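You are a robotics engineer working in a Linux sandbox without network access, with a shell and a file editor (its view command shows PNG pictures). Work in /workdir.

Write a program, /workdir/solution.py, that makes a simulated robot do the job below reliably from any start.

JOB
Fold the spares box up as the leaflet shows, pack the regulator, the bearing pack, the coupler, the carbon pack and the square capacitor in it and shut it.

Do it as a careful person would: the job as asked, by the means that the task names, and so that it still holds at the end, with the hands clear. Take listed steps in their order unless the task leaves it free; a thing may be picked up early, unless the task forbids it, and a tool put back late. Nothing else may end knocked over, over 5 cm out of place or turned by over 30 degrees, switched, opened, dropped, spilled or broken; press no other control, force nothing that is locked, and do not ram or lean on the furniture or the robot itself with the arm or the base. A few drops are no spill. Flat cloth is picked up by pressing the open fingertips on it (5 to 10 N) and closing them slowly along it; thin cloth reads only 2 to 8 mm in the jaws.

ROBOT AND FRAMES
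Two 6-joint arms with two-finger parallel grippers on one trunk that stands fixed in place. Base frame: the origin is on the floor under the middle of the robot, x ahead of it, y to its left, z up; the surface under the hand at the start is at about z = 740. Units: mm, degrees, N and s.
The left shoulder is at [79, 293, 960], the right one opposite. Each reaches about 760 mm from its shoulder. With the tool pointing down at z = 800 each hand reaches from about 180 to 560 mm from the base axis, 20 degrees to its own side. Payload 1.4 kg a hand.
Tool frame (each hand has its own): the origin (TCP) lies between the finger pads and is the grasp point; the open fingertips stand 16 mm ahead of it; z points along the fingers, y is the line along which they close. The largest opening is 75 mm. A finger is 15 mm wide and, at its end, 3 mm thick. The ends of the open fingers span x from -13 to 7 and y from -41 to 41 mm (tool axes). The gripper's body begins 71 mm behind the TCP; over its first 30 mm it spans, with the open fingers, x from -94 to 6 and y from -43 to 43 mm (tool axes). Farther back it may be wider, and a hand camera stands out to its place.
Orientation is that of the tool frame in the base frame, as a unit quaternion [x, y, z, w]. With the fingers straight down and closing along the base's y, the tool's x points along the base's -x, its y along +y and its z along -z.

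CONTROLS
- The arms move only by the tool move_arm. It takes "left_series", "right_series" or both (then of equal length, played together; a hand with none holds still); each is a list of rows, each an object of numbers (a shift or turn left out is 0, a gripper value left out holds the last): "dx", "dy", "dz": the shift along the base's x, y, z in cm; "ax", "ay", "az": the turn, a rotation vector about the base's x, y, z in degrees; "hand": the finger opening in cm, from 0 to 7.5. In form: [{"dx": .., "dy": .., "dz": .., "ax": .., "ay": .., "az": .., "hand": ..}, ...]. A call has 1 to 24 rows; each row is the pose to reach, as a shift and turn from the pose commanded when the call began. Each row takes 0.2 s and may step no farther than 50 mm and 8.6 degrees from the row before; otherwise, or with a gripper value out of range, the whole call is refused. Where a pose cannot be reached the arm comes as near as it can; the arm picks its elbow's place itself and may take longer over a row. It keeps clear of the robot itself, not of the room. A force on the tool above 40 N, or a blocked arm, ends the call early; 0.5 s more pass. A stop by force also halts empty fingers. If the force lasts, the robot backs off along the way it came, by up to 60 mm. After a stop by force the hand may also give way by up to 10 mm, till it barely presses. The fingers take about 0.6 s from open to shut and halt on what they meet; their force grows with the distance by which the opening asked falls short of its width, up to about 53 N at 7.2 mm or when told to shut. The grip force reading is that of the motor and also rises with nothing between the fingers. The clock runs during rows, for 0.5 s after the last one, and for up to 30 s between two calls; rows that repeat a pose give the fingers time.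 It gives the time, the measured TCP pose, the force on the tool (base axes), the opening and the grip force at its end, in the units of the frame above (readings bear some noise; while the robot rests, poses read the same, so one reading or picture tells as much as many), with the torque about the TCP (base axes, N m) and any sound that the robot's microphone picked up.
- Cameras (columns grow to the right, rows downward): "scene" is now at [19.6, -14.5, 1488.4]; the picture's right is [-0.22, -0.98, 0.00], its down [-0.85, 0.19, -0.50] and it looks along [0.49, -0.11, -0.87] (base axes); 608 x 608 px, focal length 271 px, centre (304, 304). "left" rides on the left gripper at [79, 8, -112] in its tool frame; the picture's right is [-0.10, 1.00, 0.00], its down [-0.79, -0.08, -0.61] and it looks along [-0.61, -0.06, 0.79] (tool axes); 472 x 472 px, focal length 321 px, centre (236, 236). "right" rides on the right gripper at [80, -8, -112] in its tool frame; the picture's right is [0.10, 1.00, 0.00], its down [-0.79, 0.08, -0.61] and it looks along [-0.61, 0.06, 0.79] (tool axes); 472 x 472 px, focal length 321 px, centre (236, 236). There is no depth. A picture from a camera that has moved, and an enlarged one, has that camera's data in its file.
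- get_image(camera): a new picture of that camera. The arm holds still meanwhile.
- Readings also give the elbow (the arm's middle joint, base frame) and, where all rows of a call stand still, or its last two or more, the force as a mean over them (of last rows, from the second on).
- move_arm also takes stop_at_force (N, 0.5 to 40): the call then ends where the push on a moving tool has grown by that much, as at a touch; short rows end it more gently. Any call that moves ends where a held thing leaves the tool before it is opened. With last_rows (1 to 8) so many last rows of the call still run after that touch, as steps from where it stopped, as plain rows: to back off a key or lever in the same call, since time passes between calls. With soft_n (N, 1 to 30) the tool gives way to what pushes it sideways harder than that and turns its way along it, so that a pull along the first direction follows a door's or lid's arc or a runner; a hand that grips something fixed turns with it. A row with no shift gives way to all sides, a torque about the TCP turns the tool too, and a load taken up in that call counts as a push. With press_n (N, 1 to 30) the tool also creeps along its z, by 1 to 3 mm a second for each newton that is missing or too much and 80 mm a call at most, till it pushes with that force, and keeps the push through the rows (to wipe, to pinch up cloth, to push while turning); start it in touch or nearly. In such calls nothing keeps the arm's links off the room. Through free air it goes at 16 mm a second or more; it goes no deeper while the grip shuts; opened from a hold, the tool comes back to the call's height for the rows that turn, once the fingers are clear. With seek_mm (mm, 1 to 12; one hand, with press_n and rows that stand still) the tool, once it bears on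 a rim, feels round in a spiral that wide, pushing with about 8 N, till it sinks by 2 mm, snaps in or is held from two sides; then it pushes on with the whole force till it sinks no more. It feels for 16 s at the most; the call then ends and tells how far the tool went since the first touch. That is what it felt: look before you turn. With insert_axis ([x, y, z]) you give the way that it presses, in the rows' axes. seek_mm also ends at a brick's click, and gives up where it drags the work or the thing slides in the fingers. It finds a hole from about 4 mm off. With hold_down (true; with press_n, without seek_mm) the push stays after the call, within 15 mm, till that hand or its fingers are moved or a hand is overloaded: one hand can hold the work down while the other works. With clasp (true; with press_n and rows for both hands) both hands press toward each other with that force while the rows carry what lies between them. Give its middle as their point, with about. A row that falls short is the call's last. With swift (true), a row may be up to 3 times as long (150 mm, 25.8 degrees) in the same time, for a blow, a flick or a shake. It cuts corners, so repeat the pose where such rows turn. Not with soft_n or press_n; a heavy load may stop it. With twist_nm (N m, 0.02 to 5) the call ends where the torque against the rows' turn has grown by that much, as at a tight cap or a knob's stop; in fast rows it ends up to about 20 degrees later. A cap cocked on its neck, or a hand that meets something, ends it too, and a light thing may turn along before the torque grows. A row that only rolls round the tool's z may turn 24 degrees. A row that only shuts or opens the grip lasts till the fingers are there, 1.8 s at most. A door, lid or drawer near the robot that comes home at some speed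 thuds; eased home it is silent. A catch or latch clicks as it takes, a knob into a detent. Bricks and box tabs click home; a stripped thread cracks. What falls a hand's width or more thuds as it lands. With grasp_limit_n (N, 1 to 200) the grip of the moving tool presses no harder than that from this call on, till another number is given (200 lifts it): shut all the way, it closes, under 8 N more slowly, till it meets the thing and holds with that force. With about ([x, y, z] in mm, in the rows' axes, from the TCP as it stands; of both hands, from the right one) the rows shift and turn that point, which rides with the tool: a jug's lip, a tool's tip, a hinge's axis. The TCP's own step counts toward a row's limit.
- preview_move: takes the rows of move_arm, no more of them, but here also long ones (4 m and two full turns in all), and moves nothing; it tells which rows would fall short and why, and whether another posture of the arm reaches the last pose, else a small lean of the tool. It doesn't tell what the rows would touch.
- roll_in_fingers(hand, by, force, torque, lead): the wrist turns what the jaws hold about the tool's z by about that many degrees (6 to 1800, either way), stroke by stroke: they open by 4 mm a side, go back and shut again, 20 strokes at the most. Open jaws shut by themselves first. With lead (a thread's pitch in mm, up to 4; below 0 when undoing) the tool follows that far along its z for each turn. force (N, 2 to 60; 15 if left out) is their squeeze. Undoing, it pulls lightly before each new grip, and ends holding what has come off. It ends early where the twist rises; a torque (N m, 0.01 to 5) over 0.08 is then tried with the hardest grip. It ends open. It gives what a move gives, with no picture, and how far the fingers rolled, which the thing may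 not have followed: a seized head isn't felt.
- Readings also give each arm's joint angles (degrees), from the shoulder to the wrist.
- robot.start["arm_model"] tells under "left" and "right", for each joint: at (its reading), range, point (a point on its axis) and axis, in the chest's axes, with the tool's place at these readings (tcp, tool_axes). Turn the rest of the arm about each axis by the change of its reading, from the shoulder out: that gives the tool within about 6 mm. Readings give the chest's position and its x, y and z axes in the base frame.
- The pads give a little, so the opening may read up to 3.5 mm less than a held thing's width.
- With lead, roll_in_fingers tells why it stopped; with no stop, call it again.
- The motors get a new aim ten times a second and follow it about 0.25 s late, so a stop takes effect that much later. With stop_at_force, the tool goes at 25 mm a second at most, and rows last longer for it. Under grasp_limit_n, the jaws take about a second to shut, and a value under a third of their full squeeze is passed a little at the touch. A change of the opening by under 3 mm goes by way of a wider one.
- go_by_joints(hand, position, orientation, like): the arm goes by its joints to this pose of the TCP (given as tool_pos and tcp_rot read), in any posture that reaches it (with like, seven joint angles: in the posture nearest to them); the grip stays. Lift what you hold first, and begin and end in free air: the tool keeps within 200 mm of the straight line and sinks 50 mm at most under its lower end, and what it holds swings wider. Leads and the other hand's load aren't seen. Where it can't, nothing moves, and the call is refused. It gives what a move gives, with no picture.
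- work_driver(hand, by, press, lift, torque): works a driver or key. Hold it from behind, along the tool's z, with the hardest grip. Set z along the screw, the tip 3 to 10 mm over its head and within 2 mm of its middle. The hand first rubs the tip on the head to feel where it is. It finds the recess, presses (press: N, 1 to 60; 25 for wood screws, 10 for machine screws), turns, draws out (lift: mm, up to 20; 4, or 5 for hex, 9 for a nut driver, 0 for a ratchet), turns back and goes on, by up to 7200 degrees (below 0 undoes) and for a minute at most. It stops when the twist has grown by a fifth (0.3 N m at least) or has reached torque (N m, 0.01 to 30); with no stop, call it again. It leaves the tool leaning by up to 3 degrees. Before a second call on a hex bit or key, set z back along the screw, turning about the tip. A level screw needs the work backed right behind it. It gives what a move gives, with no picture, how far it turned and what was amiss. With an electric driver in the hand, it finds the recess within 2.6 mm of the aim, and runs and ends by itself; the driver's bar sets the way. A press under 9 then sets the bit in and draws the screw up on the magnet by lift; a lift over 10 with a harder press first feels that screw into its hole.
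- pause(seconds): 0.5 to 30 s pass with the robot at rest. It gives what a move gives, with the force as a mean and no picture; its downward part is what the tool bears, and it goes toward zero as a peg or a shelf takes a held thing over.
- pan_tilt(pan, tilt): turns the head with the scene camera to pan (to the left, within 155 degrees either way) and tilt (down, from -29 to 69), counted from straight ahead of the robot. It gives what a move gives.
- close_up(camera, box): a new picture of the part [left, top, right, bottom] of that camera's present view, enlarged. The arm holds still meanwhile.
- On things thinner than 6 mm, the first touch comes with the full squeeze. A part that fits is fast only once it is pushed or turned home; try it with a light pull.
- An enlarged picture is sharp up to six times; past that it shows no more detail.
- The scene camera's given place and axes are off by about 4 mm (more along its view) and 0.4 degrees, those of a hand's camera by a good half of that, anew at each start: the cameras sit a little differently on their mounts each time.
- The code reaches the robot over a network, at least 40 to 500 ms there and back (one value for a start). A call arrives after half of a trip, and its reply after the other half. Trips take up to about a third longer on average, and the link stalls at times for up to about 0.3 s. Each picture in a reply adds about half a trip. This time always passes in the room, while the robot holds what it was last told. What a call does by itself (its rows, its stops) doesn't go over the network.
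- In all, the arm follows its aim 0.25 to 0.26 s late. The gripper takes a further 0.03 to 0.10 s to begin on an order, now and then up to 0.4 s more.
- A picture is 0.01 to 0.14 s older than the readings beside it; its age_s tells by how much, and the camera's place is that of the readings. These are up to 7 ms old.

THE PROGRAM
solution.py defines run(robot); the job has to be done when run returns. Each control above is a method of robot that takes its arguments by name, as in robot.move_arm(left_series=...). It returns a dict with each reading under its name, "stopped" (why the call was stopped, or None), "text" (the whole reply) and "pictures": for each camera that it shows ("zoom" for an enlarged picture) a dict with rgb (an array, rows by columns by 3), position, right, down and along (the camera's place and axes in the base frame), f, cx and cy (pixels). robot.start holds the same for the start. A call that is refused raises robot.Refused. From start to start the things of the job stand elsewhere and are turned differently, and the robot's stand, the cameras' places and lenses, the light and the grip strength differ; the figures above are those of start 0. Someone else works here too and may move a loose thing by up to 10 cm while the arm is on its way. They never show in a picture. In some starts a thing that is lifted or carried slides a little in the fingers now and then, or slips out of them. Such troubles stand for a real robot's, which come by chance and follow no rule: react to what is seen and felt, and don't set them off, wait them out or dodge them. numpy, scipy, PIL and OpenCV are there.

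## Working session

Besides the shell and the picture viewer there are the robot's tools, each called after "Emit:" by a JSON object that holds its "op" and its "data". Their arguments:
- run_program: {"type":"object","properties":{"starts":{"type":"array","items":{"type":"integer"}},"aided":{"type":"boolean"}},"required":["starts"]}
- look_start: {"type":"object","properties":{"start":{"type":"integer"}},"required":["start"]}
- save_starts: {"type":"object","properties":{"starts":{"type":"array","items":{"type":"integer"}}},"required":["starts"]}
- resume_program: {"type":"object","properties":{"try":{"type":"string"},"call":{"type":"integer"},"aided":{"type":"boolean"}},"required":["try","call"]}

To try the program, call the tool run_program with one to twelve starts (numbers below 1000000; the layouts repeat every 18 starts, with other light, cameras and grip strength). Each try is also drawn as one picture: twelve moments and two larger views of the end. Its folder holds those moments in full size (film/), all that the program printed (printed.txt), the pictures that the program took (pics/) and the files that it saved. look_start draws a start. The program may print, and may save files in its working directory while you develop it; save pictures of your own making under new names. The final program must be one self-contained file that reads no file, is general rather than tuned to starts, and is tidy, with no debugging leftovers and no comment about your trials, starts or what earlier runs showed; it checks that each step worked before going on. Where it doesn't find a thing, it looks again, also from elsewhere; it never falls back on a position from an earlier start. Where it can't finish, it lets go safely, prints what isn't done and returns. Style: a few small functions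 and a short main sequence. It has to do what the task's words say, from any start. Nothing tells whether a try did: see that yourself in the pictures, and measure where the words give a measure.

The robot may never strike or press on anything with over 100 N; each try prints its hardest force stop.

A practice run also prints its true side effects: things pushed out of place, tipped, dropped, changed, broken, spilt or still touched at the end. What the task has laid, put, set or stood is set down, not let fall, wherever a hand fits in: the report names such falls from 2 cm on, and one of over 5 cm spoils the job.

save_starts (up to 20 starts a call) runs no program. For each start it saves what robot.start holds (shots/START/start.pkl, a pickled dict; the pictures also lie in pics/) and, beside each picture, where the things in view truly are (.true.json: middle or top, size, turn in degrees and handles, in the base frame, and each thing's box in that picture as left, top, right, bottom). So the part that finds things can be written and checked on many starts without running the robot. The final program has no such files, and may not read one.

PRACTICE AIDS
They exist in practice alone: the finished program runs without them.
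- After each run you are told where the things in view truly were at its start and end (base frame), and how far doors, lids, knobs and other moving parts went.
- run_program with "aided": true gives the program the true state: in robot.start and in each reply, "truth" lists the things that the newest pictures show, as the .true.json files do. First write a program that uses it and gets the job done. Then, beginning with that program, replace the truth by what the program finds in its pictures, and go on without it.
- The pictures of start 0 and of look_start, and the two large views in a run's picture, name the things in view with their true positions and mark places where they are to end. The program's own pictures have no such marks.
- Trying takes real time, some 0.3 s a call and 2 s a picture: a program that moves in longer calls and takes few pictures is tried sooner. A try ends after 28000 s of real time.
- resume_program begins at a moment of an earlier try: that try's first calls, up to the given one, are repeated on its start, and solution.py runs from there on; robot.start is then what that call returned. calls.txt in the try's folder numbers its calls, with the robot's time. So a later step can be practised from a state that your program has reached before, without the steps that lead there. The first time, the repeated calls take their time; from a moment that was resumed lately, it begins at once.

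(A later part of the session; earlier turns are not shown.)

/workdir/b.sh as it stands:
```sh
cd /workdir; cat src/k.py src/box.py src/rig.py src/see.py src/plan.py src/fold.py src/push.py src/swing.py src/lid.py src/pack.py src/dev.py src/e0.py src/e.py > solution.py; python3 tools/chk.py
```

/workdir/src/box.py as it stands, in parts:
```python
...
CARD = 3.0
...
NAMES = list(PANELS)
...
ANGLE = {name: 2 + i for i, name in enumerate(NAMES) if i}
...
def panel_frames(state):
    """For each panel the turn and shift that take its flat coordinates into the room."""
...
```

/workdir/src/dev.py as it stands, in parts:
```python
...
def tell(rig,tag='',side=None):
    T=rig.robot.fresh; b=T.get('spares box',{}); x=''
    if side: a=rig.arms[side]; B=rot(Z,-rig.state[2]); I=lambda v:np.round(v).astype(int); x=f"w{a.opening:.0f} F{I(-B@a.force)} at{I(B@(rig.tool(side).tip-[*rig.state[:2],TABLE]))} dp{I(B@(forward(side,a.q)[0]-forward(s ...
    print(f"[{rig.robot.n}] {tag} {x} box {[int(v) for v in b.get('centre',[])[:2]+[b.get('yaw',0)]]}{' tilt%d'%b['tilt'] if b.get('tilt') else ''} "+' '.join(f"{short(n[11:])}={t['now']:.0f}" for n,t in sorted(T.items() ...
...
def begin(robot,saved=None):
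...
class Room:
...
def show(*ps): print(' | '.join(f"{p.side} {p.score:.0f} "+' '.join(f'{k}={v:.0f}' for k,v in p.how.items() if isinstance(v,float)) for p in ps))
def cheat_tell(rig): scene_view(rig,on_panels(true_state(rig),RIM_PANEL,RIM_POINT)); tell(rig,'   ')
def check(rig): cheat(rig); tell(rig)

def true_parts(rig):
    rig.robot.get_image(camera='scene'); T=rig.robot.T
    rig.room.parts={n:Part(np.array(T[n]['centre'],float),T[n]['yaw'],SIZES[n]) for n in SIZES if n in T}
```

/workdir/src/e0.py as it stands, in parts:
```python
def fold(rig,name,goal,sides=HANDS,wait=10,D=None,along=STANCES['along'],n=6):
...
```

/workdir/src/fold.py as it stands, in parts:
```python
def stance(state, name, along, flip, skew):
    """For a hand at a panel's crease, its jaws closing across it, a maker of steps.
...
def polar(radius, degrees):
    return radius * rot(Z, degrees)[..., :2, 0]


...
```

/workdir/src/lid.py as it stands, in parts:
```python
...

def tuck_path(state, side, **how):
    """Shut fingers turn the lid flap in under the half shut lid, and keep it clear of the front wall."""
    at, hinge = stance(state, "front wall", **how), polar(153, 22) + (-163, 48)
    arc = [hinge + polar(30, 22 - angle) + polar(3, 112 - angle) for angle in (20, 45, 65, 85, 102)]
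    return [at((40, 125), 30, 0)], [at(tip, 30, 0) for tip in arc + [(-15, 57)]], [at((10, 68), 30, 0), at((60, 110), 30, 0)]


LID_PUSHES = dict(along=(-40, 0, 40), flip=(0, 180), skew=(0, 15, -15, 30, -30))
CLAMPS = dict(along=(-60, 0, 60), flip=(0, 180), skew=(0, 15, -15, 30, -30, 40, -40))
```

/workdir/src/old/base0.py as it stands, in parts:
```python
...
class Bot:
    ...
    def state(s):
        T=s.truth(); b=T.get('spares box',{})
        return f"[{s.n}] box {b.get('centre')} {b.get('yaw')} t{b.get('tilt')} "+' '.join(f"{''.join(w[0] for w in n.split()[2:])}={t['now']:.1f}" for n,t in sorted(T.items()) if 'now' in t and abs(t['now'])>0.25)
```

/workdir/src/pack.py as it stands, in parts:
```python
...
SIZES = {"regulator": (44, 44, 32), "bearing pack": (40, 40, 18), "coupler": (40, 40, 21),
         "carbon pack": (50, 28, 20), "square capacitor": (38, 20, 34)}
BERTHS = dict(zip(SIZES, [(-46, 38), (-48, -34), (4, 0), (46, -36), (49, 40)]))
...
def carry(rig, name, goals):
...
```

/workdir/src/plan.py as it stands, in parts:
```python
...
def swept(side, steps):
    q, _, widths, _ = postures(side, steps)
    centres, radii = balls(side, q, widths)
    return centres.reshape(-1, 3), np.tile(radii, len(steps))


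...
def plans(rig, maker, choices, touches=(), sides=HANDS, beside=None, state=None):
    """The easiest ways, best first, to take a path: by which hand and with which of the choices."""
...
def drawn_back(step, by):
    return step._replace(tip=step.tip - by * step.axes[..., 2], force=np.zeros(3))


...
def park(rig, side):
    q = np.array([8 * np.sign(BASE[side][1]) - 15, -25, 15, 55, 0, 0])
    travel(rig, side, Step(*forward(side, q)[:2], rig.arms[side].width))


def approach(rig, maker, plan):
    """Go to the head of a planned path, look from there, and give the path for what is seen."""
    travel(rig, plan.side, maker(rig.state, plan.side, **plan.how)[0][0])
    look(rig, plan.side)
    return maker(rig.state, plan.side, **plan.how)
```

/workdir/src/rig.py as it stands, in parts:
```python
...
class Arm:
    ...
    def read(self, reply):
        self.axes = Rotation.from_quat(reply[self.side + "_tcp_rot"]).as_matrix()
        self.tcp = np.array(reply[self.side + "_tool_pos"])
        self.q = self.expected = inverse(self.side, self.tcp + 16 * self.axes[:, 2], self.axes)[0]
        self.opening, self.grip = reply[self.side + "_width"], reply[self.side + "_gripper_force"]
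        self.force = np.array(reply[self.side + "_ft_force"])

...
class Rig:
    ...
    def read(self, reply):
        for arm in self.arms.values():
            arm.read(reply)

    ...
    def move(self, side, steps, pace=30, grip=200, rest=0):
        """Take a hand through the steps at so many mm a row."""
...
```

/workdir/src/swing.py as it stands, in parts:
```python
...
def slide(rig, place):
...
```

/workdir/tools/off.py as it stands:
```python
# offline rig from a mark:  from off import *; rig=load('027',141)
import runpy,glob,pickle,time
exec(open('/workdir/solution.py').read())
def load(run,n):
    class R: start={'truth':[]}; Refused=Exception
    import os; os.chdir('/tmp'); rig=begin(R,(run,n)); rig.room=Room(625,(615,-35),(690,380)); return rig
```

Emit:
{"op": "resume_program", "data": {"try": "063_start12", "call": 537, "aided": true}}

```text
start 12: the program ran to its end; ended at 1597 s after 46 calls; force stops 0; side effects: none; picture: runs/065_start12/film.png
truly, at the start (base frame, mm): spares box middle [421.0, -156.0, 741.0], turned 153.0 degrees; regulator middle [669.0, -109.0, 756.0], turned -48.0 degrees; spares box inside top [420.0, -157.0, 743.0], turned 153.0 degrees; bearing pack middle [592.0, 174.0, 749.0], turned 11.0 degrees; coupler middle [712.0, -67.0, 750.0], turned 134.0 degrees; carbon pack middle [556.0, 54.0, 750.0], turned 9.0 degrees; square capacitor middle [629.0, 18.0, 757.0], turned -178.0 degrees; spares box back wall middle [373.0, -250.0, 741.0], turned to -0.0 degrees (shut 90.0, open 0.0); spares box left back ear middle [476.0, -302.0, 741.0], turned to 0.0 degrees (shut 90.0, open 0.0); spares box lid middle [327.0, -339.0, 741.0], turned to 0.0 degrees (shut 90.0, open 0.0); spares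 box right back ear middle [270.0, -197.0, 741.0], turned to 0.0 degrees (shut 90.0, open 0.0); spares box left side middle [524.0, -209.0, 741.0], turned to 0.0 degrees (shut 90.0, open 0.0); spares box right side middle [318.0, -103.0, 741.0], turned to 0.0 degrees (shut 90.0, open 0.0); spares box left lid wing middle [419.0, -390.0, 741.0], turned to 0.0 degrees (shut 90.0, open 0.0); spares box right lid wing middle [232.0, -294.0, 741.0], turned to 0.0 degrees (shut 90.0, open 0.0); spares box front wall middle [469.0, -62.0, 741.0], turned to -0.0 degrees (shut 90.0, open 0.0)
truly, at the end (base frame, mm): spares box middle [448.0, -75.0, 741.0], turned 164.0 degrees; regulator middle [637.0, -44.0, 756.0], turned -49.0 degrees; spares box inside top [448.0, -77.0, 743.0], turned 164.0 degrees; bearing pack middle [504.0, -50.0, 752.0], turned -8.0 degrees; coupler middle [442.0, -73.0, 753.0], turned 95.0 degrees; carbon pack middle [412.0, -23.0, 753.0], turned -99.0 degrees; square capacitor middle [389.0, -103.0, 760.0], turned 156.0 degrees; spares box lid flap middle [430.0, -140.0, 944.0], turned to 22.7 degrees (shut 90.0, open 0.0); spares box wall top middle [469.0, 0.0, 790.0], turned to 86.4 degrees (shut 90.0, open 0.0); spares box front wall middle [470.0, 4.0, 766.0], turned to 89.4 degrees (shut 90.0, open 0.0); spares box inner wall middle [468.0, -3.0, 766.0], turned to 92.7 degrees (shut 90.0, open 0.0); spares box right lid wing middle [343.0, -126.0, 852.0], turned to 89.6 degrees (shut 90.0, open 0.0); spares box lid middle [422.0, -167.0, 853.0], turned to 52.4 degrees (shut 90.0, open 0.0); spares box right side middle [360.0, -50.0, 766.0], turned to 90.0 degrees (shut 90.0, open 0.0); spares box left lid wing middle [512.0, -173.0,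 852.0], turned to 87.5 degrees (shut 90.0, open 0.0); spares box right back ear middle [365.0, -133.0, 765.0], turned to 89.1 degrees (shut 90.0, open 0.0)
truly, parts that move: spares box back wall turns from 90 (shut) to 0 (open) degrees: -0 at the start, -0 to 90.5 on the way, 90.5 at the end; spares box left back ear turns from 90 (shut) to 0 (open) degrees: 0 at the start, 0 to 83.5 on the way, 83.5 at the end; spares box lid turns from 90 (shut) to 0 (open) degrees: 0 at the start, -1.4 to 88.1 on the way, 52.4 at the end; spares box right back ear turns from 90 (shut) to 0 (open) degrees: 0 at the start, 0 to 90.1 on the way, 89.1 at the end; spares box left side turns from 90 (shut) to 0 (open) degrees: 0 at the start, 0 to 89.8 on the way, 89.5 at the end; spares box right side turns from 90 (shut) to 0 (open) degrees: 0 at the start, 0 to 90.1 on the way, 90 at the end; spares box left lid wing turns from 90 (shut) to 0 (open) degrees: 0 at the start, 0 to 87.6 on the way, 87.5 at the end; spares box right lid wing turns from 90 (shut) to 0 (open) degrees: 0 at the start, 0 to 89.7 on the way, 89.6 at the end
[539]   box [449, -63, 168] fw=90 llw=88 l=-1 lf=45 rlw=90 wt=81
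right 19 along=40 flip=180 skew=0 | left 17 along=0 flip=0 skew=-15 | left 19 along=-40 flip=0 skew=0
[542] held w9 F[ 2  0 -4] at[  3 -80  26] dp[ 3 -2 -6] box [449, -63, 167] bw=23 iw=99 lbe=84 ls=90 rbe=88 rs=90
[547] up w0 F[-8 -6  0] at[ 43  44 163] dp[ 3  2 -1] box [449, -63, 167] l=19
[548] stop w46 F[13 -1  4] at[  5 -75  41] dp[  5 -11 -12] box [451, -53, 163] iw=97 l=15 wt=82
[550]      box [450, -55, 163] l=40 rbe=90
[552]      box [450, -60, 162] l=42
[553] down w0 F[ 1  0 -5] at[ 39 -13 111] dp[-1 -1  0] box [450, -60, 162] bw=90 l=58
[554]   box [450, -60, 162] 
[556] g43 ff[ 0 -1  0] w0 F[ 5  1 -1] at[ 40 -19  92] dp[ 0  1 -2] box [450, -60, 162] l=70
[559] tuck w0 F[ 1  1 -4] at[ 43 -90  96] dp[ 3 -1 -2] box [450, -60, 161] 
[560] tuck w0 F[ 5  2 -4] at[ 42 -86  86] dp[ 2 -1 -2] box [450, -60, 162] l=71 lf=47
[561] tuck w0 F[ 3  1 -4] at[ 43 -79  80] dp[ 3 -2 -1] box [449, -65, 163] bw=87 l=76
[562] tuck w0 F[-7  2 -4] at[ 42 -71  78] dp[ 2 -3  1] box [448, -71, 164] bw=86 l=78 lf=48
[563] tuck w0 F[ 1  3 -4] at[ 42 -70  58] dp[ 2 -3  0] box [448, -75, 164] l=84
[565]      box [448, -75, 164] 
[567] g43 ff[0 1 1] w0 F[4 3 4] at[ 40 -26  79] dp[ 0 -1 -2] box [448, -76, 164] 
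[569] g42 ff[0 0 0] w0 F[ 1  0 -4] at[ 40 -28  69] dp[ 0  0 -1] box [448, -76, 164] bw=87 l=87 lf=46
[571]      box [448, -76, 164] lf=44 rfe=90
[572] off w0 F[-1 -1  6] at[  39 -142  109] dp[-1 -1 -3] box [448, -76, 164] 
[573] press w0 F[ -1  -2 -17] at[ 39 -30  58] dp[-1  0  7] box [448, -76, 164] lf=9
[575]      box [448, -76, 164] bw=90
[579]   box [448, -75, 164] iw=93 l=58 lf=23 rbe=89 wt=86
[581]   box [448, -75, 164] 
[583]   box [448, -75, 164] l=52
```

```bash
cd /workdir
python3 - <<'EOF'
s=open('/workdir/src/lid.py').read()
a=s.index("def tuck_path"); b=s.index("\n\n\nLID_PUSHES")
s=s[:a]+'''def saddle_path(state, side, **how):
    """One fingertip slides down the lid and keeps it half shut, and the other backs the box."""
    at = partial(stance(state, "back wall", **how), finger=-1)
    spot = lambda far, lid: polar(far, 90 + lid) + (0, 50)
    return ([at(spot(80, 63), 20, 0, force=(0, -2)), at(spot(52, 66), 15, 0, force=(0, -3)), at(spot(52, 66), 15, 75, force=(0, -3)),
             at(spot(52, 67), 34, 75, force=(0, -3)), at(spot(52, 67), 34, 62, force=(0, -3))],
            [at(spot(52, 82), 28, 62, force=(0, -18))], [at((-52, 130), 20, 75)])


def tuck_path(state, side, **how):
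    """Shut fingers press the lid flap in under the half shut lid, and keep it clear of the front wall."""
    at = stance(state, "front wall", **how)
    return ([at((50, 80), 15, 0)], [at((27, 76), 12, 0), at((10, 62), 12, 0, force=(-2, 0)), at((-4, 58), 12, 0, force=(-4, 0)),
                                    at((-18, 58), 14, 0, force=(-6, 0))],
            [at((0, 62), 14, 0), at((0, 90), 14, 0), at((-30, 90), 14, 0), at((-30, 49), 14, 0, force=(0, -8))], [at((-30, 55), 14, 0), at((-10, 130), 20, 0), at((90, 130), 20, 0)])'''+s[b:]
open('/workdir/src/lid.py','w').write(s)
EOF
cat > src/e.py <<'EOF'
def run(robot):
    rig=begin(robot,('065',553)); rig.room=Room(625,(615,-35),(690,380))
    try:
        check(rig)
        a,b,c=saddle_path(rig.state,'right',along=20.,flip=180.,skew=0.)
        f,g,h,i=tuck_path(rig.state,'left',along=0.,flip=0.,skew=-10.)
        for s in (a[:2],a[2:]): rig.move('right',s,8,rest=3); tell(rig,'saddle','right')
        rig.move('left',f,15); rig.robot.get_image(camera='left'); cheat_tell(rig)
        for s in g: rig.move('left',[s],8); tell(rig,'tuck','left')
        rig.robot.get_image(camera='left'); cheat_tell(rig)
        rig.move('right',b,6,rest=3); tell(rig,'press','right'); rig.robot.get_image(camera='left'); cheat_tell(rig)
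        rig.move('left',h,10,rest=5);  tell(rig,'top','left'); rig.robot.pause(seconds=10)
        rig.move('right',c,12); park(rig,'right'); cheat_tell(rig)
        rig.move('left',i,12); rig.robot.get_image(camera='left'); check(rig)
        for k in range(2): rig.robot.pause(seconds=20); check(rig)
    except Trouble as e: print(e)
EOF
sh b.sh
```

```text
(no output)
```

Emit:
{"op": "resume_program", "data": {"try": "065_start12", "call": 553, "aided": true}}

```text
start 12: the program ran to its end; ended at 1606 s after 27 calls; force stops 0; side effects: none; picture: runs/066_start12/film.png
truly, at the start (base frame, mm): spares box middle [421.0, -156.0, 741.0], turned 153.0 degrees; regulator middle [669.0, -109.0, 756.0], turned -48.0 degrees; spares box inside top [420.0, -157.0, 743.0], turned 153.0 degrees; bearing pack middle [592.0, 174.0, 749.0], turned 11.0 degrees; coupler middle [712.0, -67.0, 750.0], turned 134.0 degrees; carbon pack middle [556.0, 54.0, 750.0], turned 9.0 degrees; square capacitor middle [629.0, 18.0, 757.0], turned -178.0 degrees; spares box back wall middle [373.0, -250.0, 741.0], turned to -0.0 degrees (shut 90.0, open 0.0); spares box left back ear middle [476.0, -302.0, 741.0], turned to 0.0 degrees (shut 90.0, open 0.0); spares box lid middle [327.0, -339.0, 741.0], turned to 0.0 degrees (shut 90.0, open 0.0); spares box right back ear middle [270.0, -197.0, 741.0], turned to 0.0 degrees (shut 90.0, open 0.0); spares box left side middle [524.0, -209.0, 741.0], turned to 0.0 degrees (shut 90.0, open 0.0); spares box right side middle [318.0, -103.0, 741.0], turned to 0.0 degrees (shut 90.0, open 0.0); spares box left lid wing middle [419.0, -390.0, 741.0], turned to 0.0 degrees (shut 90.0, open 0.0); spares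 box right lid wing middle [232.0, -294.0, 741.0], turned to 0.0 degrees (shut 90.0, open 0.0); spares box front wall middle [469.0, -62.0, 741.0], turned to -0.0 degrees (shut 90.0, open 0.0)
truly, at the end (base frame, mm): spares box middle [436.0, -106.0, 741.0], turned 165.0 degrees; regulator middle [637.0, -44.0, 756.0], turned -49.0 degrees; spares box inside top [436.0, -107.0, 743.0], turned 165.0 degrees; bearing pack middle [491.0, -78.0, 752.0], turned -7.0 degrees; coupler middle [430.0, -102.0, 753.0], turned 96.0 degrees; carbon pack middle [399.0, -51.0, 753.0], turned -98.0 degrees; square capacitor middle [378.0, -131.0, 760.0], turned 156.0 degrees; spares box wall top middle [456.0, -30.0, 790.0], turned to 82.8 degrees (shut 90.0, open 0.0); spares box front wall middle [457.0, -26.0, 766.0], turned to 89.4 degrees (shut 90.0, open 0.0); spares box inner wall middle [455.0, -33.0, 767.0], turned to 96.2 degrees (shut 90.0, open 0.0); spares box left side middle [525.0, -129.0, 766.0], turned to 89.2 degrees (shut 90.0, open 0.0); spares box right side middle [348.0, -83.0, 766.0], turned to 89.8 degrees (shut 90.0, open 0.0); spares box lid flap middle [419.0, -173.0, 942.0], turned to 35.4 degrees (shut 90.0, open 0.0); spares box left lid wing middle [501.0, -204.0, 853.0], turned to 87.6 degrees (shut 90.0, open 0.0); spares box right lid wing middle [332.0, -160.0, 853.0], turned to 89.5 degrees (shut 90.0, open 0.0); spares box lid middle [412.0, -200.0, 854.0], turned to 50.8 degrees (shut 90.0, open 0.0)
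truly, parts that move: spares box back wall turns from 90 (shut) to 0 (open) degrees: -0 at the start, -0 to 91.5 on the way, 84.9 at the end; spares box left back ear turns from 90 (shut) to 0 (open) degrees: 0 at the start, 0 to 83.5 on the way, 83.5 at the end; spares box lid turns from 90 (shut) to 0 (open) degrees: 0 at the start, -1.4 to 87.7 on the way, 50.8 at the end; spares box right back ear turns from 90 (shut) to 0 (open) degrees: 0 at the start, 0 to 115.1 on the way, 89.4 at the end; spares box left side turns from 90 (shut) to 0 (open) degrees: 0 at the start, 0 to 89.8 on the way, 89.2 at the end; spares box right side turns from 90 (shut) to 0 (open) degrees: 0 at the start, 0 to 90.1 on the way, 89.8 at the end; spares box left lid wing turns from 90 (shut) to 0 (open) degrees: 0 at the start, 0 to 87.7 on the way, 87.6 at the end; spares box right lid wing turns from 90 (shut) to 0 (open) degrees: 0 at the start, 0 to 89.7 on the way, 89.5 at the end
[554]   box [450, -60, 162] bw=90 fw=90 iw=97 l=58 lf=45 rbe=90 rlw=90 rs=90 wt=82
[555] saddle w0 F[-2  0 -5] at[22 30 70] dp[ 2 -4 -3] box [451, -64, 162] l=76
[556] saddle w62 F[ -5  -5 -10] at[21 58 75] dp[ 0 -1 20] box [436, -106, 165] l=87 lf=28
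[559]      box [436, -105, 165] 
[560] tuck w0 F[-16   3   1] at[   3 -107   78] dp[ 3  1 -1] box [436, -105, 165] 
[561] tuck w0 F[ 1  0 -4] at[  1 -83  65] dp[1 8 0] box [436, -105, 165] 
[562] tuck w0 F[-15   3   0] at[  3 -58  63] dp[ 3 19  2] box [436, -105, 165] 
[563] tuck w0 F[-12   4  -2] at[  6 -26  67] dp[ 6 37  7] box [436, -105, 165] 
[565]      box [436, -105, 165] 
[566] press w61 F[ -4  -8 -32] at[22 58 64] dp[ 2  1 20] box [436, -105, 165] l=88 lf=10
[568]      box [436, -105, 165] 
[569] top w0 F[  1   1 -10] at[ 13 -55  41] dp[ 12  -4 -11] box [437, -105, 166] bw=92 fw=91 l=86 lf=33 rbe=114
[573]      box [436, -106, 165] fw=89 llw=88 ls=89 l=73 lf=36
[576]   box [436, -106, 165] l=51
[578]   box [436, -106, 165] 
[580]   box [436, -106, 165]
```

```bash
cd /workdir && cat > src/lid.py <<'EOF'


def clamp_path(state, side, **how):
    """Take the tray by its double front wall, lean out of the lid's way with loose jaws, and leave."""
    at = stance(state, "front wall", **how)
    return ([at((-3, 90), 0, 40), at((-3, 31), 0, 40), at((-3, 31), 0, 0)],
            [at((2, 32), 0, 28, 1), at((3, 38), 16, 40, 1), at((4, 40), 32, 45, 1)],
            [at((10, 52), 32, 45, 1), at((70, 75), 25, 45, 1), at((85, 155), 0, 45, 1)])


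def on_lid(wall, lid, far):
    return polar(48, wall) + polar(far, wall + lid)


def lid_path(state, side, **how):
    """Shut fingers come from behind the lid's edge, raise the back wall by it, and bring the lid over."""
    at, walls = stance(state, "back wall", **how), np.linspace(state[ANGLE["back wall"]], 90, 6)

    def behind(wall, lid, gap=3):
        lean, short = np.interp(wall, (35, 75), (42, 26)), np.interp(lid, (10, 43), (32, 78))
        face = max(wall + lid, 98 - lean)
        tip = on_lid(wall, lid, 153) - polar(short, face) + polar(gap, face - 90)
        return at(tip, lean, 0, force=polar(1.7, face + 90))
    start = behind(walls[0], -2, 14)
    return ([drawn_back(start, 110), drawn_back(start, 0)],
            [behind(*angles) for angles in [*zip(walls, np.linspace(0, 10, 6)), (90, 20)]],
            [behind(90, 32), behind(90, 43)], [behind(90, 51), behind(90, 58)])


def backing_path(state, side, **how):
    """Shut fingers stand on the table behind the box."""
    at = stance(state, "back wall", **how)
    return [at((-40, 115), 20, 0), at((32, 85), 12, 0), at((30, 10), 8, 0), at((13, 6), 6, 0), at((13, -1), 6, 0, force=(0, -17))], \
        [at((20, 6), 8, 0), at((30, 90), 8, 0)]


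def tuck_path(state, side, **how):
    """One open finger keeps the lid down, the other presses the lid flap in, and together they take it into the box."""
    at = partial(stance(state, "front wall", **how), width=75, finger=-1)
    spot = lambda lid, far: polar(far, 90 - lid) + (-163, 50)
    return ([at((-66, 155), 0), at(spot(65, 107), -2, force=(0, -1))],
            [at(spot(66, 93), -3, force=(-3, -1)), at(spot(66, 79), -3, force=(-6, -1))],
            [at(spot(73, 79), 4, force=(-6, -1)), at(spot(80, 79), 10, force=(-6, -2))],
            [at(spot(84, 80), 0, force=(0, -6)), at(spot(92, 82), -8, force=(0, -10))], [at(spot(88, 82), -5), at((-82, 130), 0)])


LID_PUSHES = dict(along=(-40, 0, 40), flip=(0, 180), skew=(0, 15, -15, 30, -30))
CLAMPS = dict(along=(-60, 0, 60), flip=(0, 180), skew=(0, 15, -15, 30, -30, 40, -40))
EOF
cat > src/e.py <<'EOF'
def run(robot):
    rig=begin(robot,('063',537)); rig.room=Room(625,(615,-35),(690,380))
    try:
        true_parts(rig); check(rig); shut(rig)
    except Trouble as e: print(e)
def shut(rig):
        work=plans(rig,lid_path,LID_PUSHES,NAMES,['right'])[0]; P=lid_path(rig.state,'right',**work.how)
        back=plans(rig,backing_path,dict(LID_PUSHES,along=(0,)),NAMES,['right'])[0]
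        c,r=swept('right',P[1]); hold=plans(rig,clamp_path,CLAMPS,NAMES,['left'],(c,r+5))[0]
        c,r=swept('right',P[3][-1:]); tuck=plans(rig,tuck_path,dict(LID_PUSHES,along=(0,)),NAMES,['left'])[0]
        show(work,hold,tuck,back)
        take,stop,drop=approach(rig,clamp_path,hold); rig.move('left',take,12,grip=25,rest=6); tell(rig,'held','left')
        a,b,b2,c=approach(rig,lid_path,work); rig.move('right',a,15)
        rig.move('right',b,10); tell(rig,'up','right')
        rig.move('left',stop,8); tell(rig,'stop','left'); rig.move('right',b2,8); cheat_tell(rig)
        rig.move('left',drop[:2],12); cheat_tell(rig)
        rig.move('right',c,8); tell(rig,'down','right'); rig.move('left',drop[2:],20); check(rig)
        f,g,h,i,j=tuck_path(rig.state,'left',**tuck.how); rig.move('left',f[:1],15); rig.robot.get_image(camera='left')
        rig.move('left',f[1:],8); tell(rig,'over','left'); cheat_tell(rig)
        k,l=backing_path(rig.state,'right',**back.how); rig.move('right',k,12); tell(rig,'back','right'); cheat_tell(rig)
        for s in g+h+i: rig.move('left',[s],6,rest=1); tell(rig,'tuck','left'); rig.robot.get_image(camera='left'); tell(rig)
        cheat_tell(rig); rig.robot.pause(seconds=10)
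        rig.move('right',l,12); rig.move('left',j,12); rig.robot.get_image(camera='left'); check(rig)
        for k in range(2): rig.robot.pause(seconds=20); check(rig)
EOF
sh b.sh
```

```text
(no output)
```

Emit:
{"op": "resume_program", "data": {"try": "063_start12", "call": 537, "aided": true}}

```text
start 12: the program ran to its end; ended at 1531 s after 28 calls; force stops 0; side effects: spares box lid is still touched; spares box flap is still touched; spares box back is still touched; picture: runs/067_start12/film.png
truly, at the start (base frame, mm): spares box middle [421.0, -156.0, 741.0], turned 153.0 degrees; regulator middle [669.0, -109.0, 756.0], turned -48.0 degrees; spares box inside top [420.0, -157.0, 743.0], turned 153.0 degrees; bearing pack middle [592.0, 174.0, 749.0], turned 11.0 degrees; coupler middle [712.0, -67.0, 750.0], turned 134.0 degrees; carbon pack middle [556.0, 54.0, 750.0], turned 9.0 degrees; square capacitor middle [629.0, 18.0, 757.0], turned -178.0 degrees; spares box back wall middle [373.0, -250.0, 741.0], turned to -0.0 degrees (shut 90.0, open 0.0); spares box left back ear middle [476.0, -302.0, 741.0], turned to 0.0 degrees (shut 90.0, open 0.0); spares box lid middle [327.0, -339.0, 741.0], turned to 0.0 degrees (shut 90.0, open 0.0); spares box right back ear middle [270.0, -197.0, 741.0], turned to 0.0 degrees (shut 90.0, open 0.0); spares box left side middle [524.0, -209.0, 741.0], turned to 0.0 degrees (shut 90.0, open 0.0); spares box right side middle [318.0, -103.0, 741.0], turned to 0.0 degrees (shut 90.0, open 0.0); spares box left lid wing middle [419.0, -390.0, 741.0], turned to 0.0 degrees (shut 90.0, open 0.0); spares box right lid wing middle [232.0, -294.0, 741.0], turned to 0.0 degrees (shut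 90.0, open 0.0); spares box front wall middle [469.0, -62.0, 741.0], turned to -0.0 degrees (shut 90.0, open 0.0)
truly, at the end (base frame, mm): spares box middle [453.0, -54.0, 741.0], turned 162.0 degrees; carbon pack middle [415.0, -9.0, 753.0], turned -99.0 degrees; spares box back wall middle [428.0, -134.0, 766.0], turned to 85.1 degrees (shut 90.0, open 0.0); spares box lid flap middle [473.0, 9.0, 865.0], turned to 36.9 degrees (shut 90.0, open 0.0); spares box right back ear middle [368.0, -109.0, 765.0], turned to 90.0 degrees (shut 90.0, open 0.0); spares box lid middle [447.0, -73.0, 828.0], turned to 64.5 degrees (shut 90.0, open 0.0); spares box wall top middle [477.0, 21.0, 790.0], turned to 81.9 degrees (shut 90.0, open 0.0); spares box inner wall middle [476.0, 17.0, 767.0], turned to 97.1 degrees (shut 90.0, open 0.0); spares box right lid wing middle [368.0, -35.0, 814.0], turned to 89.7 degrees (shut 90.0, open 0.0); spares box front wall middle [478.0, 24.0, 766.0], turned to 89.5 degrees (shut 90.0, open 0.0); spares box left lid wing middle [535.0, -88.0, 814.0], turned to 87.5 degrees (shut 90.0, open 0.0); spares box right side middle [366.0, -26.0, 766.0], turned to 90.0 degrees (shut 90.0, open 0.0); leaflet middle [619.0, -464.0, 873.0], turned -150.0 degrees
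truly, parts that move: spares box back wall turns from 90 (shut) to 0 (open) degrees: -0 at the start, -0 to 90.5 on the way, 85.1 at the end; spares box left back ear turns from 90 (shut) to 0 (open) degrees: 0 at the start, 0 to 90.1 on the way, 89.4 at the end; spares box lid turns from 90 (shut) to 0 (open) degrees: 0 at the start, -1.4 to 66.5 on the way, 64.5 at the end; spares box right back ear turns from 90 (shut) to 0 (open) degrees: 0 at the start, 0 to 90.1 on the way, 90 at the end; spares box left side turns from 90 (shut) to 0 (open) degrees: 0 at the start, 0 to 89.8 on the way, 89.5 at the end; spares box right side turns from 90 (shut) to 0 (open) degrees: 0 at the start, 0 to 90.1 on the way, 90 at the end; spares box left lid wing turns from 90 (shut) to 0 (open) degrees: 0 at the start, 0 to 87.6 on the way, 87.5 at the end; spares box right lid wing turns from 90 (shut) to 0 (open) degrees: 0 at the start, 0 to 89.7 on the way, 89.7 at the end
[539]   box [449, -63, 168] fw=90 llw=88 l=-1 lf=45 rlw=90 wt=81
right 19 along=40 flip=180 skew=0 | left 17 along=0 flip=0 skew=-15 | left 11 along=0 flip=0 skew=-30 | right 20 along=0 flip=180 skew=0
[542] held w9 F[-3  2 -4] at[  3 -80  29] dp[ 3 -2 -5] box [449, -63, 168] bw=23 iw=99 lbe=84 ls=90 rbe=88 rs=90 wt=82
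[547] up w0 F[ 0 -2 -4] at[ 43  48 152] dp[3 0 1] box [449, -63, 168] l=20
[548] stop w46 F[13 -1  4] at[  5 -77  43] dp[  5 -11 -12] box [451, -52, 164] iw=97 l=14
[550]      box [451, -53, 163] bw=90 l=36 rbe=90
[552]      box [452, -53, 163] 
[553] down w0 F[-7 -6 -4] at[38 18 93] dp[-2 -1  1] box [452, -53, 163] l=53
[555]   box [452, -53, 163] lbe=90
[558] over w75 F[-1  1 -8] at[  2 -53 107] dp[2 0 6] box [452, -54, 163] bw=88 l=64 lf=40
[559]      box [452, -54, 163] 
[560] back w0 F[ -1  -4 -24] at[  0 100   3] dp[0 5 2] box [452, -54, 163] bw=86 l=66 lf=38
[561]      box [452, -54, 163] 
[562] tuck w75 F[-13  13  -6] at[  1 -49 109] dp[ 1 -8 15] box [453, -54, 163] lf=36
[563]   box [453, -54, 163] 
the left arm was stopped: : row 3 (row 3: the arm would meet the other arm; short by 5.0 mm and 1.0 degrees)
right_tool_pos: [
```

```bash
cd /workdir && python3 - <<'EOF'
s=open('/workdir/src/lid.py').read()
a=s.index("def backing_path"); b=s.index("\n\n\ndef tuck_path")
s=s[:a]+'''def backing_path(state, side, lean, **how):
    """Shut fingers stand on the table behind the box."""
    at = stance(state, "back wall", **how)
    return ([at((-30, 115), 26, 0), at((30, 85), lean, 0), at((26, 10), lean, 0)],
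            [at((10, 6), lean, 0), at((10, -1), lean, 0, force=(0, -17))], [at((18, 6), lean, 0), at((30, 90), lean, 0)])'''+s[b:]
open('/workdir/src/lid.py','w').write(s)
s=open('/workdir/src/e.py').read()
s=s.replace("('063',537)","('061',464)")
s=s.replace("true_parts(rig); check(rig); shut(rig)","""check(rig); fold(rig,'lid flap',72,n=1,along=(-15,15)); slide(rig,np.array([450,-65,168.])); park(rig,'left')
        for n in list(SIZES)[1:]:
            true_parts(rig); R,t=panel_frames(rig.state)['floor']
            carry(rig,n,[t+R@(*BERTHS[n],CARD/2)])
        park(rig,'left'); park(rig,'right'); true_parts(rig); check(rig); shut(rig)""")
s=s.replace("        back=plans(rig,backing_path,dict(LID_PUSHES,along=(0,)),NAMES,['right'])[0]\n","")
s=s.replace("tuck=plans(rig,tuck_path,dict(LID_PUSHES,along=(0,)),NAMES,['left'])[0]","""tuck=plans(rig,tuck_path,LID_PUSHES,NAMES,['left'])[0]
        c,r=swept('left',sum(tuck_path(rig.state,'left',**tuck.how)[:4],[])); back=plans(rig,lambda *a,**k:backing_path(*a,**k)[1:2],dict(LID_PUSHES,lean=(8,16,24)),NAMES,['right'],(c,r+15))[0]""")
open('/workdir/src/e.py','w').write(s)
EOF
sh b.sh
cat > /tmp/t.py <<'EOF'
exec(open('/workdir/tools/off.py').read()); rig=load('067',542)
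for p in plans(rig,tuck_path,dict(LID_PUSHES,skew=(0,-8,-15,-22,-30)),NAMES,['left']): show(p)
tuck=plans(rig,tuck_path,LID_PUSHES,NAMES,['left'])[0]
c,r=swept('left',sum(tuck_path(rig.state,'left',**tuck.how)[:4],[])); show(*plans(rig,lambda *a,**k:backing_path(*a,**k)[1:2],dict(LID_PUSHES,lean=(8,16,24)),NAMES,['right'],(c,r+15)))
EOF
python3 /tmp/t.py
```

```text
left 15 along=-40 flip=0 skew=-15
left 14 along=0 flip=0 skew=-22
left 13 along=-40 flip=0 skew=-22
left 12 along=0 flip=0 skew=-30
left 11 along=-40 flip=0 skew=-30
right 15 along=-40 flip=180 skew=0 lean=16 | right 15 along=0 flip=180 skew=0 lean=24 | right 14 along=-40 flip=180 skew=0 lean=24 | right 14 along=40 flip=180 skew=0 lean=24 | right 13 along=0 flip=180 skew=-15 lean=16
```

```bash
cd /workdir && sed -i "s/k,l=backing_path(rig.state,'right',\*\*back.how); rig.move('right',k,12)/k,k2,l=backing_path(rig.state,'right',**back.how); rig.move('right',k+k2,12)/" src/e.py && sh b.sh
```

```text
(no output)
```

Emit:
{"op": "resume_program", "data": {"try": "061_start12", "call": 464, "aided": true}}

```text
start 12: the program ran to its end; ended at 1567 s after 107 calls; force stops 0; side effects: spares box lid is still touched; picture: runs/068_start12/film.png
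truly, at the start (base frame, mm): spares box middle [421.0, -156.0, 741.0], turned 153.0 degrees; regulator middle [669.0, -109.0, 756.0], turned -48.0 degrees; spares box inside top [420.0, -157.0, 743.0], turned 153.0 degrees; bearing pack middle [592.0, 174.0, 749.0], turned 11.0 degrees; coupler middle [712.0, -67.0, 750.0], turned 134.0 degrees; carbon pack middle [556.0, 54.0, 750.0], turned 9.0 degrees; square capacitor middle [629.0, 18.0, 757.0], turned -178.0 degrees; spares box back wall middle [373.0, -250.0, 741.0], turned to -0.0 degrees (shut 90.0, open 0.0); spares box left back ear middle [476.0, -302.0, 741.0], turned to 0.0 degrees (shut 90.0, open 0.0); spares box lid middle [327.0, -339.0, 741.0], turned to 0.0 degrees (shut 90.0, open 0.0); spares box right back ear middle [270.0, -197.0, 741.0], turned to 0.0 degrees (shut 90.0, open 0.0); spares box left side middle [524.0, -209.0, 741.0], turned to 0.0 degrees (shut 90.0, open 0.0); spares box right side middle [318.0, -103.0, 741.0], turned to 0.0 degrees (shut 90.0, open 0.0); spares box left lid wing middle [419.0, -390.0, 741.0], turned to 0.0 degrees (shut 90.0, open 0.0); spares box right lid wing middle [232.0, -294.0, 741.0], turned to 0.0 degrees (shut 90.0, open 0.0); spares box front wall middle [469.0, -62.0, 741.0], turned to -0.0 degrees (shut 90.0, open 0.0)
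truly, at the end (base frame, mm): spares box middle [447.0, -59.0, 741.0], turned 164.0 degrees; regulator middle [669.0, -109.0, 756.0], turned -48.0 degrees; spares box inside top [447.0, -61.0, 743.0], turned 164.0 degrees; bearing pack middle [624.0, 112.0, 749.0], turned 11.0 degrees; coupler middle [444.0, -59.0, 753.0], turned 103.0 degrees; carbon pack middle [410.0, -7.0, 753.0], turned -106.0 degrees; spares box lid flap middle [457.0, -25.0, 885.0], turned to 71.4 degrees (shut 90.0, open 0.0); spares box lid middle [437.0, -94.0, 841.0], turned to 58.9 degrees (shut 90.0, open 0.0); spares box back wall middle [423.0, -143.0, 765.0], turned to 77.3 degrees (shut 90.0, open 0.0); spares box right lid wing middle [358.0, -56.0, 830.0], turned to 89.5 degrees (shut 90.0, open 0.0); spares box left lid wing middle [526.0, -104.0, 830.0], turned to 87.6 degrees (shut 90.0, open 0.0); spares box wall top middle [469.0, 16.0, 790.0], turned to 81.8 degrees (shut 90.0, open 0.0); spares box right back ear middle [364.0, -117.0, 765.0], turned to 89.2 degrees (shut 90.0, open 0.0); spares box inner wall middle [468.0, 13.0, 767.0], turned to 97.3 degrees (shut 90.0, open 0.0); spares box right side middle [359.0, -34.0, 766.0], turned to 89.9 degrees (shut 90.0, open 0.0); spares box left side middle [536.0, -84.0, 766.0], turned to 89.7 degrees (shut 90.0, open 0.0)
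truly, parts that move: spares box back wall turns from 90 (shut) to 0 (open) degrees: -0 at the start, -0 to 90.5 on the way, 77.3 at the end; spares box left back ear turns from 90 (shut) to 0 (open) degrees: 0 at the start, 0 to 90.1 on the way, 88.7 at the end; spares box lid turns from 90 (shut) to 0 (open) degrees: 0 at the start, -1.5 to 80.1 on the way, 58.9 at the end; spares box right back ear turns from 90 (shut) to 0 (open) degrees: 0 at the start, 0 to 90.1 on the way, 89.2 at the end; spares box left side turns from 90 (shut) to 0 (open) degrees: 0 at the start, 0 to 90 on the way, 89.7 at the end; spares box right side turns from 90 (shut) to 0 (open) degrees: 0 at the start, 0 to 90.2 on the way, 89.9 at the end; spares box left lid wing turns from 90 (shut) to 0 (open) degrees: 0 at the start, 0 to 146.9 on the way, 87.6 at the end; spares box right lid wing turns from 90 (shut) to 0 (open) degrees: 0 at the start, 0 to 90 on the way, 89.5 at the end
90 l=-1 lf=45 rbe=88 rlw=90
right 19 along=-15 flip=180 skew=0
miss 0.1 [470] cmdw 32 g0 w32 F[ -7  -5 -17] at[-13 258  16] dp[0 1 3] box [419, -22, 171] tilt22 l=-0 lf=120 rs=90
[473]       box [420, -15, 171] l=-1 lf=71
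left 20 along=0 flip=180 skew=0
[480]   box [447, -62, 168] fw=90 iw=98 wt=81
bearing pack 6 30 30 left 20 turn=0 | left 9 turn=188
[490] w0.0 w0 F[ 0  0 -5] at[-51 -35  13] dp[ 1 -1  1] box [447, -62, 168] 
coupler -7 52 52 right -3 turn=240 | right 20 turn=180
[501] w38.7 w39 F[ 0  1 -5] at[-2  0 14] dp[ 1  0 -1] box [447, -62, 168] 
carbon pack 6 30 30 left 18 turn=8 | left 9 turn=90
[511] w26.8 w26 F[ 1  1 -5] at[ 48 -32  14] dp[2 0 2] box [447, -62, 168] 
square capacitor 2 52 52 left 7 turn=172 | left 10 turn=172
[521] w19.5 w20 F[ 1 -3 -4] at[42 43 26] dp[0 2 4] box [447, -62, 168] 
[526]   box [446, -62, 168] 
right 19 along=40 flip=180 skew=0 | left 17 along=0 flip=0 skew=-15 | left 15 along=-40 flip=0 skew=-15 | right 15 along=-40 flip=180 skew=0 lean=16
[529] held w9 F[ 2  0 -4] at[  2 -79  30] dp[ 2  0 -4] box [446, -63, 168] iw=99
[534] up w0 F[ 1 -2 -5] at[ 42  48 152] dp[2 0 1] box [446, -63, 168] l=20
[535] stop w46 F[12 -1  4] at[  3 -77  44] dp[  3 -10 -11] box [448, -51, 164] iw=97 l=14
[537]      box [448, -53, 164] bw=90 l=35 rbe=90
[539]      box [448, -53, 164] 
[540] down w0 F[-6 -6 -3] at[39 18 93] dp[-1 -1  2] box [448, -53, 164] l=52
[542]   box [448, -53, 164] lbe=90
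[545] over w75 F[ 2  0 -5] at[ 41 -53  99] dp[ 1  0 -1] box [448, -53, 164] l=64
[546]      box [448, -53, 164] 
[548] back w0 F[ -1  -2 -22] at[-38  95   3] dp[1 4 3] box [448, -53, 164] 
[549]      box [448, -53, 164] 
[550] tuck w75 F[-8  7 -1] at[ 38 -28  94] dp[-2 13  2] box [447, -61, 164] bw=87 l=66 lf=81
[551]   box [447, -61, 164] rfe=90
[552] tuck w75 F[-13  11   0] at[ 42 -10  89] dp[ 2 18  2] box [445, -62, 166] lf=109
[553]   box [445, -62, 166] 
[554] tuck w75 F[11 -4  0] at[ 43 -12  73] dp[ 3 19  0] box [444, -62, 166] l=74 lf=112
[555]   box [444, -62, 166] 
[556] tuck w75 F[12 -3  0] at[ 44 -13  60] dp[ 4 20  1] box [443, -62, 167] l=80
[557]   box [443, -62, 167] 
[558] tuck w75 F[-10   4  -7] at[ 44 -16  65] dp[ 4 19  5] box [443, -62, 167] l=77
[559]   box [443, -62, 167] 
[560] tuck w75 F[-10   9 -16] at[ 46 -15  71] dp[ 6 23 16] box [443, -62, 167] l=75
[561]   box [443, -62, 167] 
[562]      box [443, -62, 167] 
[567]   box [447, -59, 164] bw=79 lbe=89 l=60 lf=72
[569]   box [447, -59, 164] 
[571]   box [447, -59, 164] bw=77
```

```bash
cd /workdir && python3 - <<'EOF'
s=open('/workdir/src/lid.py').read()
a=s.index('    at = partial(stance(state, "front wall", **how), width=75'); b=s.index("\n\n\nLID_PUSHES")
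s=s[:a]+'''    at = partial(stance(state, "front wall", **how), finger=-1)
    spot = lambda lid, far: polar(far, 90 - lid) + (-163, 50)
    return ([at((-66, 155), 0, 75), at(spot(65, 107), -2, 75, force=(0, -1))],
            [at(spot(66, 96), -3, 70, force=(-1.5, -1)), at(spot(66, 86), -3, 62, force=(-3.5, -1))],
            [at(spot(73, 86), 2, 62, force=(-3.5, -1)), at(spot(80, 86), 7, 62, force=(-3.5, -2))],
            [at(spot(81, 86), 7, 75, force=(0, -2)), at(spot(86, 86), 0, 75, force=(0, -6)), at(spot(92, 86), -5, 75, force=(0, -10))],
            [at(spot(88, 86), -5, 75), at((-82, 130), 0, 75)])'''+s[b:]
open('/workdir/src/lid.py','w').write(s)
EOF
cp src/e.py src/e_shut.py
cat > src/e.py <<'EOF'
def run(robot):
    rig=begin(robot,('068',548)); rig.room=Room(625,(615,-35),(690,380))
    try:
        f,g,h,i,j=tuck_path(rig.state,'left',along=-40.,flip=0.,skew=-15.)
        k,k2,l=backing_path(rig.state,'right',along=-40.,flip=180.,skew=0.,lean=16.)
        for s in g+h+i: rig.move('left',[s],6,rest=1); tell(rig,'tuck','left'); rig.robot.get_image(camera='left'); tell(rig)
        cheat_tell(rig); rig.robot.pause(seconds=10)
        rig.move('right',l,12); rig.move('left',j,12); rig.robot.get_image(camera='left'); check(rig)
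        park(rig,'left'); park(rig,'right')
        for k in range(2): rig.robot.pause(seconds=20); check(rig)
    except Trouble as e: print(e)
EOF
sh b.sh
```

```text
(no output)
```

Emit:
{"op": "resume_program", "data": {"try": "068_start12", "call": 548, "aided": true}}

```text
start 12: the program ran to its end; ended at 1578 s after 26 calls; force stops 0; side effects: none; picture: runs/069_start12/film.png
truly, at the start (base frame, mm): spares box middle [421.0, -156.0, 741.0], turned 153.0 degrees; regulator middle [669.0, -109.0, 756.0], turned -48.0 degrees; spares box inside top [420.0, -157.0, 743.0], turned 153.0 degrees; bearing pack middle [592.0, 174.0, 749.0], turned 11.0 degrees; coupler middle [712.0, -67.0, 750.0], turned 134.0 degrees; carbon pack middle [556.0, 54.0, 750.0], turned 9.0 degrees; square capacitor middle [629.0, 18.0, 757.0], turned -178.0 degrees; spares box back wall middle [373.0, -250.0, 741.0], turned to -0.0 degrees (shut 90.0, open 0.0); spares box left back ear middle [476.0, -302.0, 741.0], turned to 0.0 degrees (shut 90.0, open 0.0); spares box lid middle [327.0, -339.0, 741.0], turned to 0.0 degrees (shut 90.0, open 0.0); spares box right back ear middle [270.0, -197.0, 741.0], turned to 0.0 degrees (shut 90.0, open 0.0); spares box left side middle [524.0, -209.0, 741.0], turned to 0.0 degrees (shut 90.0, open 0.0); spares box right side middle [318.0, -103.0, 741.0], turned to 0.0 degrees (shut 90.0, open 0.0); spares box left lid wing middle [419.0, -390.0, 741.0], turned to 0.0 degrees (shut 90.0, open 0.0); spares box right lid wing middle [232.0, -294.0, 741.0], turned to 0.0 degrees (shut 90.0, open 0.0); spares box front wall middle [469.0, -62.0, 741.0], turned to -0.0 degrees (shut 90.0, open 0.0)
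truly, at the end (base frame, mm): spares box middle [445.0, -57.0, 741.0], turned 166.0 degrees; regulator middle [669.0, -109.0, 756.0], turned -48.0 degrees; spares box inside top [444.0, -59.0, 743.0], turned 166.0 degrees; bearing pack middle [624.0, 112.0, 749.0], turned 11.0 degrees; yellow pole coil middle [207.0, -580.0, 755.0], turned -140.0 degrees; leaflet middle [619.0, -464.0, 873.0], turned -150.0 degrees; spares box wall top middle [463.0, 19.0, 790.0], turned to 82.3 degrees (shut 90.0, open 0.0); red pole coil middle [270.0, -643.0, 755.0], turned -144.0 degrees; spares box front wall middle [464.0, 22.0, 766.0], turned to 89.5 degrees (shut 90.0, open 0.0); spares box inner wall middle [462.0, 15.0, 767.0], turned to 96.9 degrees (shut 90.0, open 0.0); spares box lid flap middle [461.0, 11.0, 763.0], turned to 84.6 degrees (shut 90.0, open 0.0); spares box back wall middle [425.0, -138.0, 766.0], turned to 87.5 degrees (shut 90.0, open 0.0); blue pole coil middle [152.0, -635.0, 755.0], turned -129.0 degrees; spares box right back ear middle [363.0, -118.0, 765.0], turned to 89.4 degrees (shut 90.0, open 0.0)
truly, parts that move: spares box back wall turns from 90 (shut) to 0 (open) degrees: -0 at the start, -0 to 90.5 on the way, 87.5 at the end; spares box left back ear turns from 90 (shut) to 0 (open) degrees: 0 at the start, 0 to 90.1 on the way, 89.4 at the end; spares box lid turns from 90 (shut) to 0 (open) degrees: 0 at the start, -1.5 to 95 on the way, 94.9 at the end; spares box right back ear turns from 90 (shut) to 0 (open) degrees: 0 at the start, 0 to 90.1 on the way, 89.4 at the end; spares box left side turns from 90 (shut) to 0 (open) degrees: 0 at the start, 0 to 89.9 on the way, 89.7 at the end; spares box right side turns from 90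 (shut) to 0 (open) degrees: 0 at the start, 0 to 90.2 on the way, 90 at the end; spares box left lid wing turns from 90 (shut) to 0 (open) degrees: 0 at the start, 0 to 87.8 on the way, 87.8 at the end; spares box right lid wing turns from 90 (shut) to 0 (open) degrees: 0 at the start, 0 to 89.7 on the way, 89.4 at the end
[549] tuck w72 F[-13   8   0] at[ 40 -36  94] dp[0 5 0] box [447, -57, 164] bw=88 fw=90 lbe=90 l=67 lf=76 rbe=90 rlw=90 rs=90 wt=82
[550]   box [447, -57, 164] iw=97 rfe=90
[551] tuck w62 F[-13  11   0] at[ 42 -22  91] dp[2 6 1] box [445, -61, 166] bw=87 l=70 lf=98
[552]   box [445, -61, 166] 
[553] tuck w62 F[12 -4 -1] at[ 43 -25  78] dp[3 7 1] box [444, -61, 166] l=76
[554]   box [444, -61, 166] 
[555] tuck w62 F[11 -3 -1] at[ 44 -27  63] dp[ 4  7 -1] box [443, -61, 167] l=84 lf=96
[556]   box [443, -61, 167] 
[557] tuck w75 F[13 -6  0] at[ 41 -35  59] dp[ 1  6 -3] box [444, -58, 166] lf=91
[558]   box [444, -58, 166] 
[559] tuck w75 F[-10   5  -5] at[ 42 -36  53] dp[ 2  6 -6] box [445, -58, 166] l=91 lf=88
[560]   box [445, -58, 166] 
[561] tuck w75 F[ -9   6 -10] at[ 44 -35  50] dp[ 4  7 -4] box [445, -58, 166] l=94 lf=85
[562]   box [445, -58, 166] 
[563]      box [445, -58, 166] 
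[568]   box [445, -57, 166] 
[572]   box [445, -57, 166] 
[574]   box [445, -57, 166]
```

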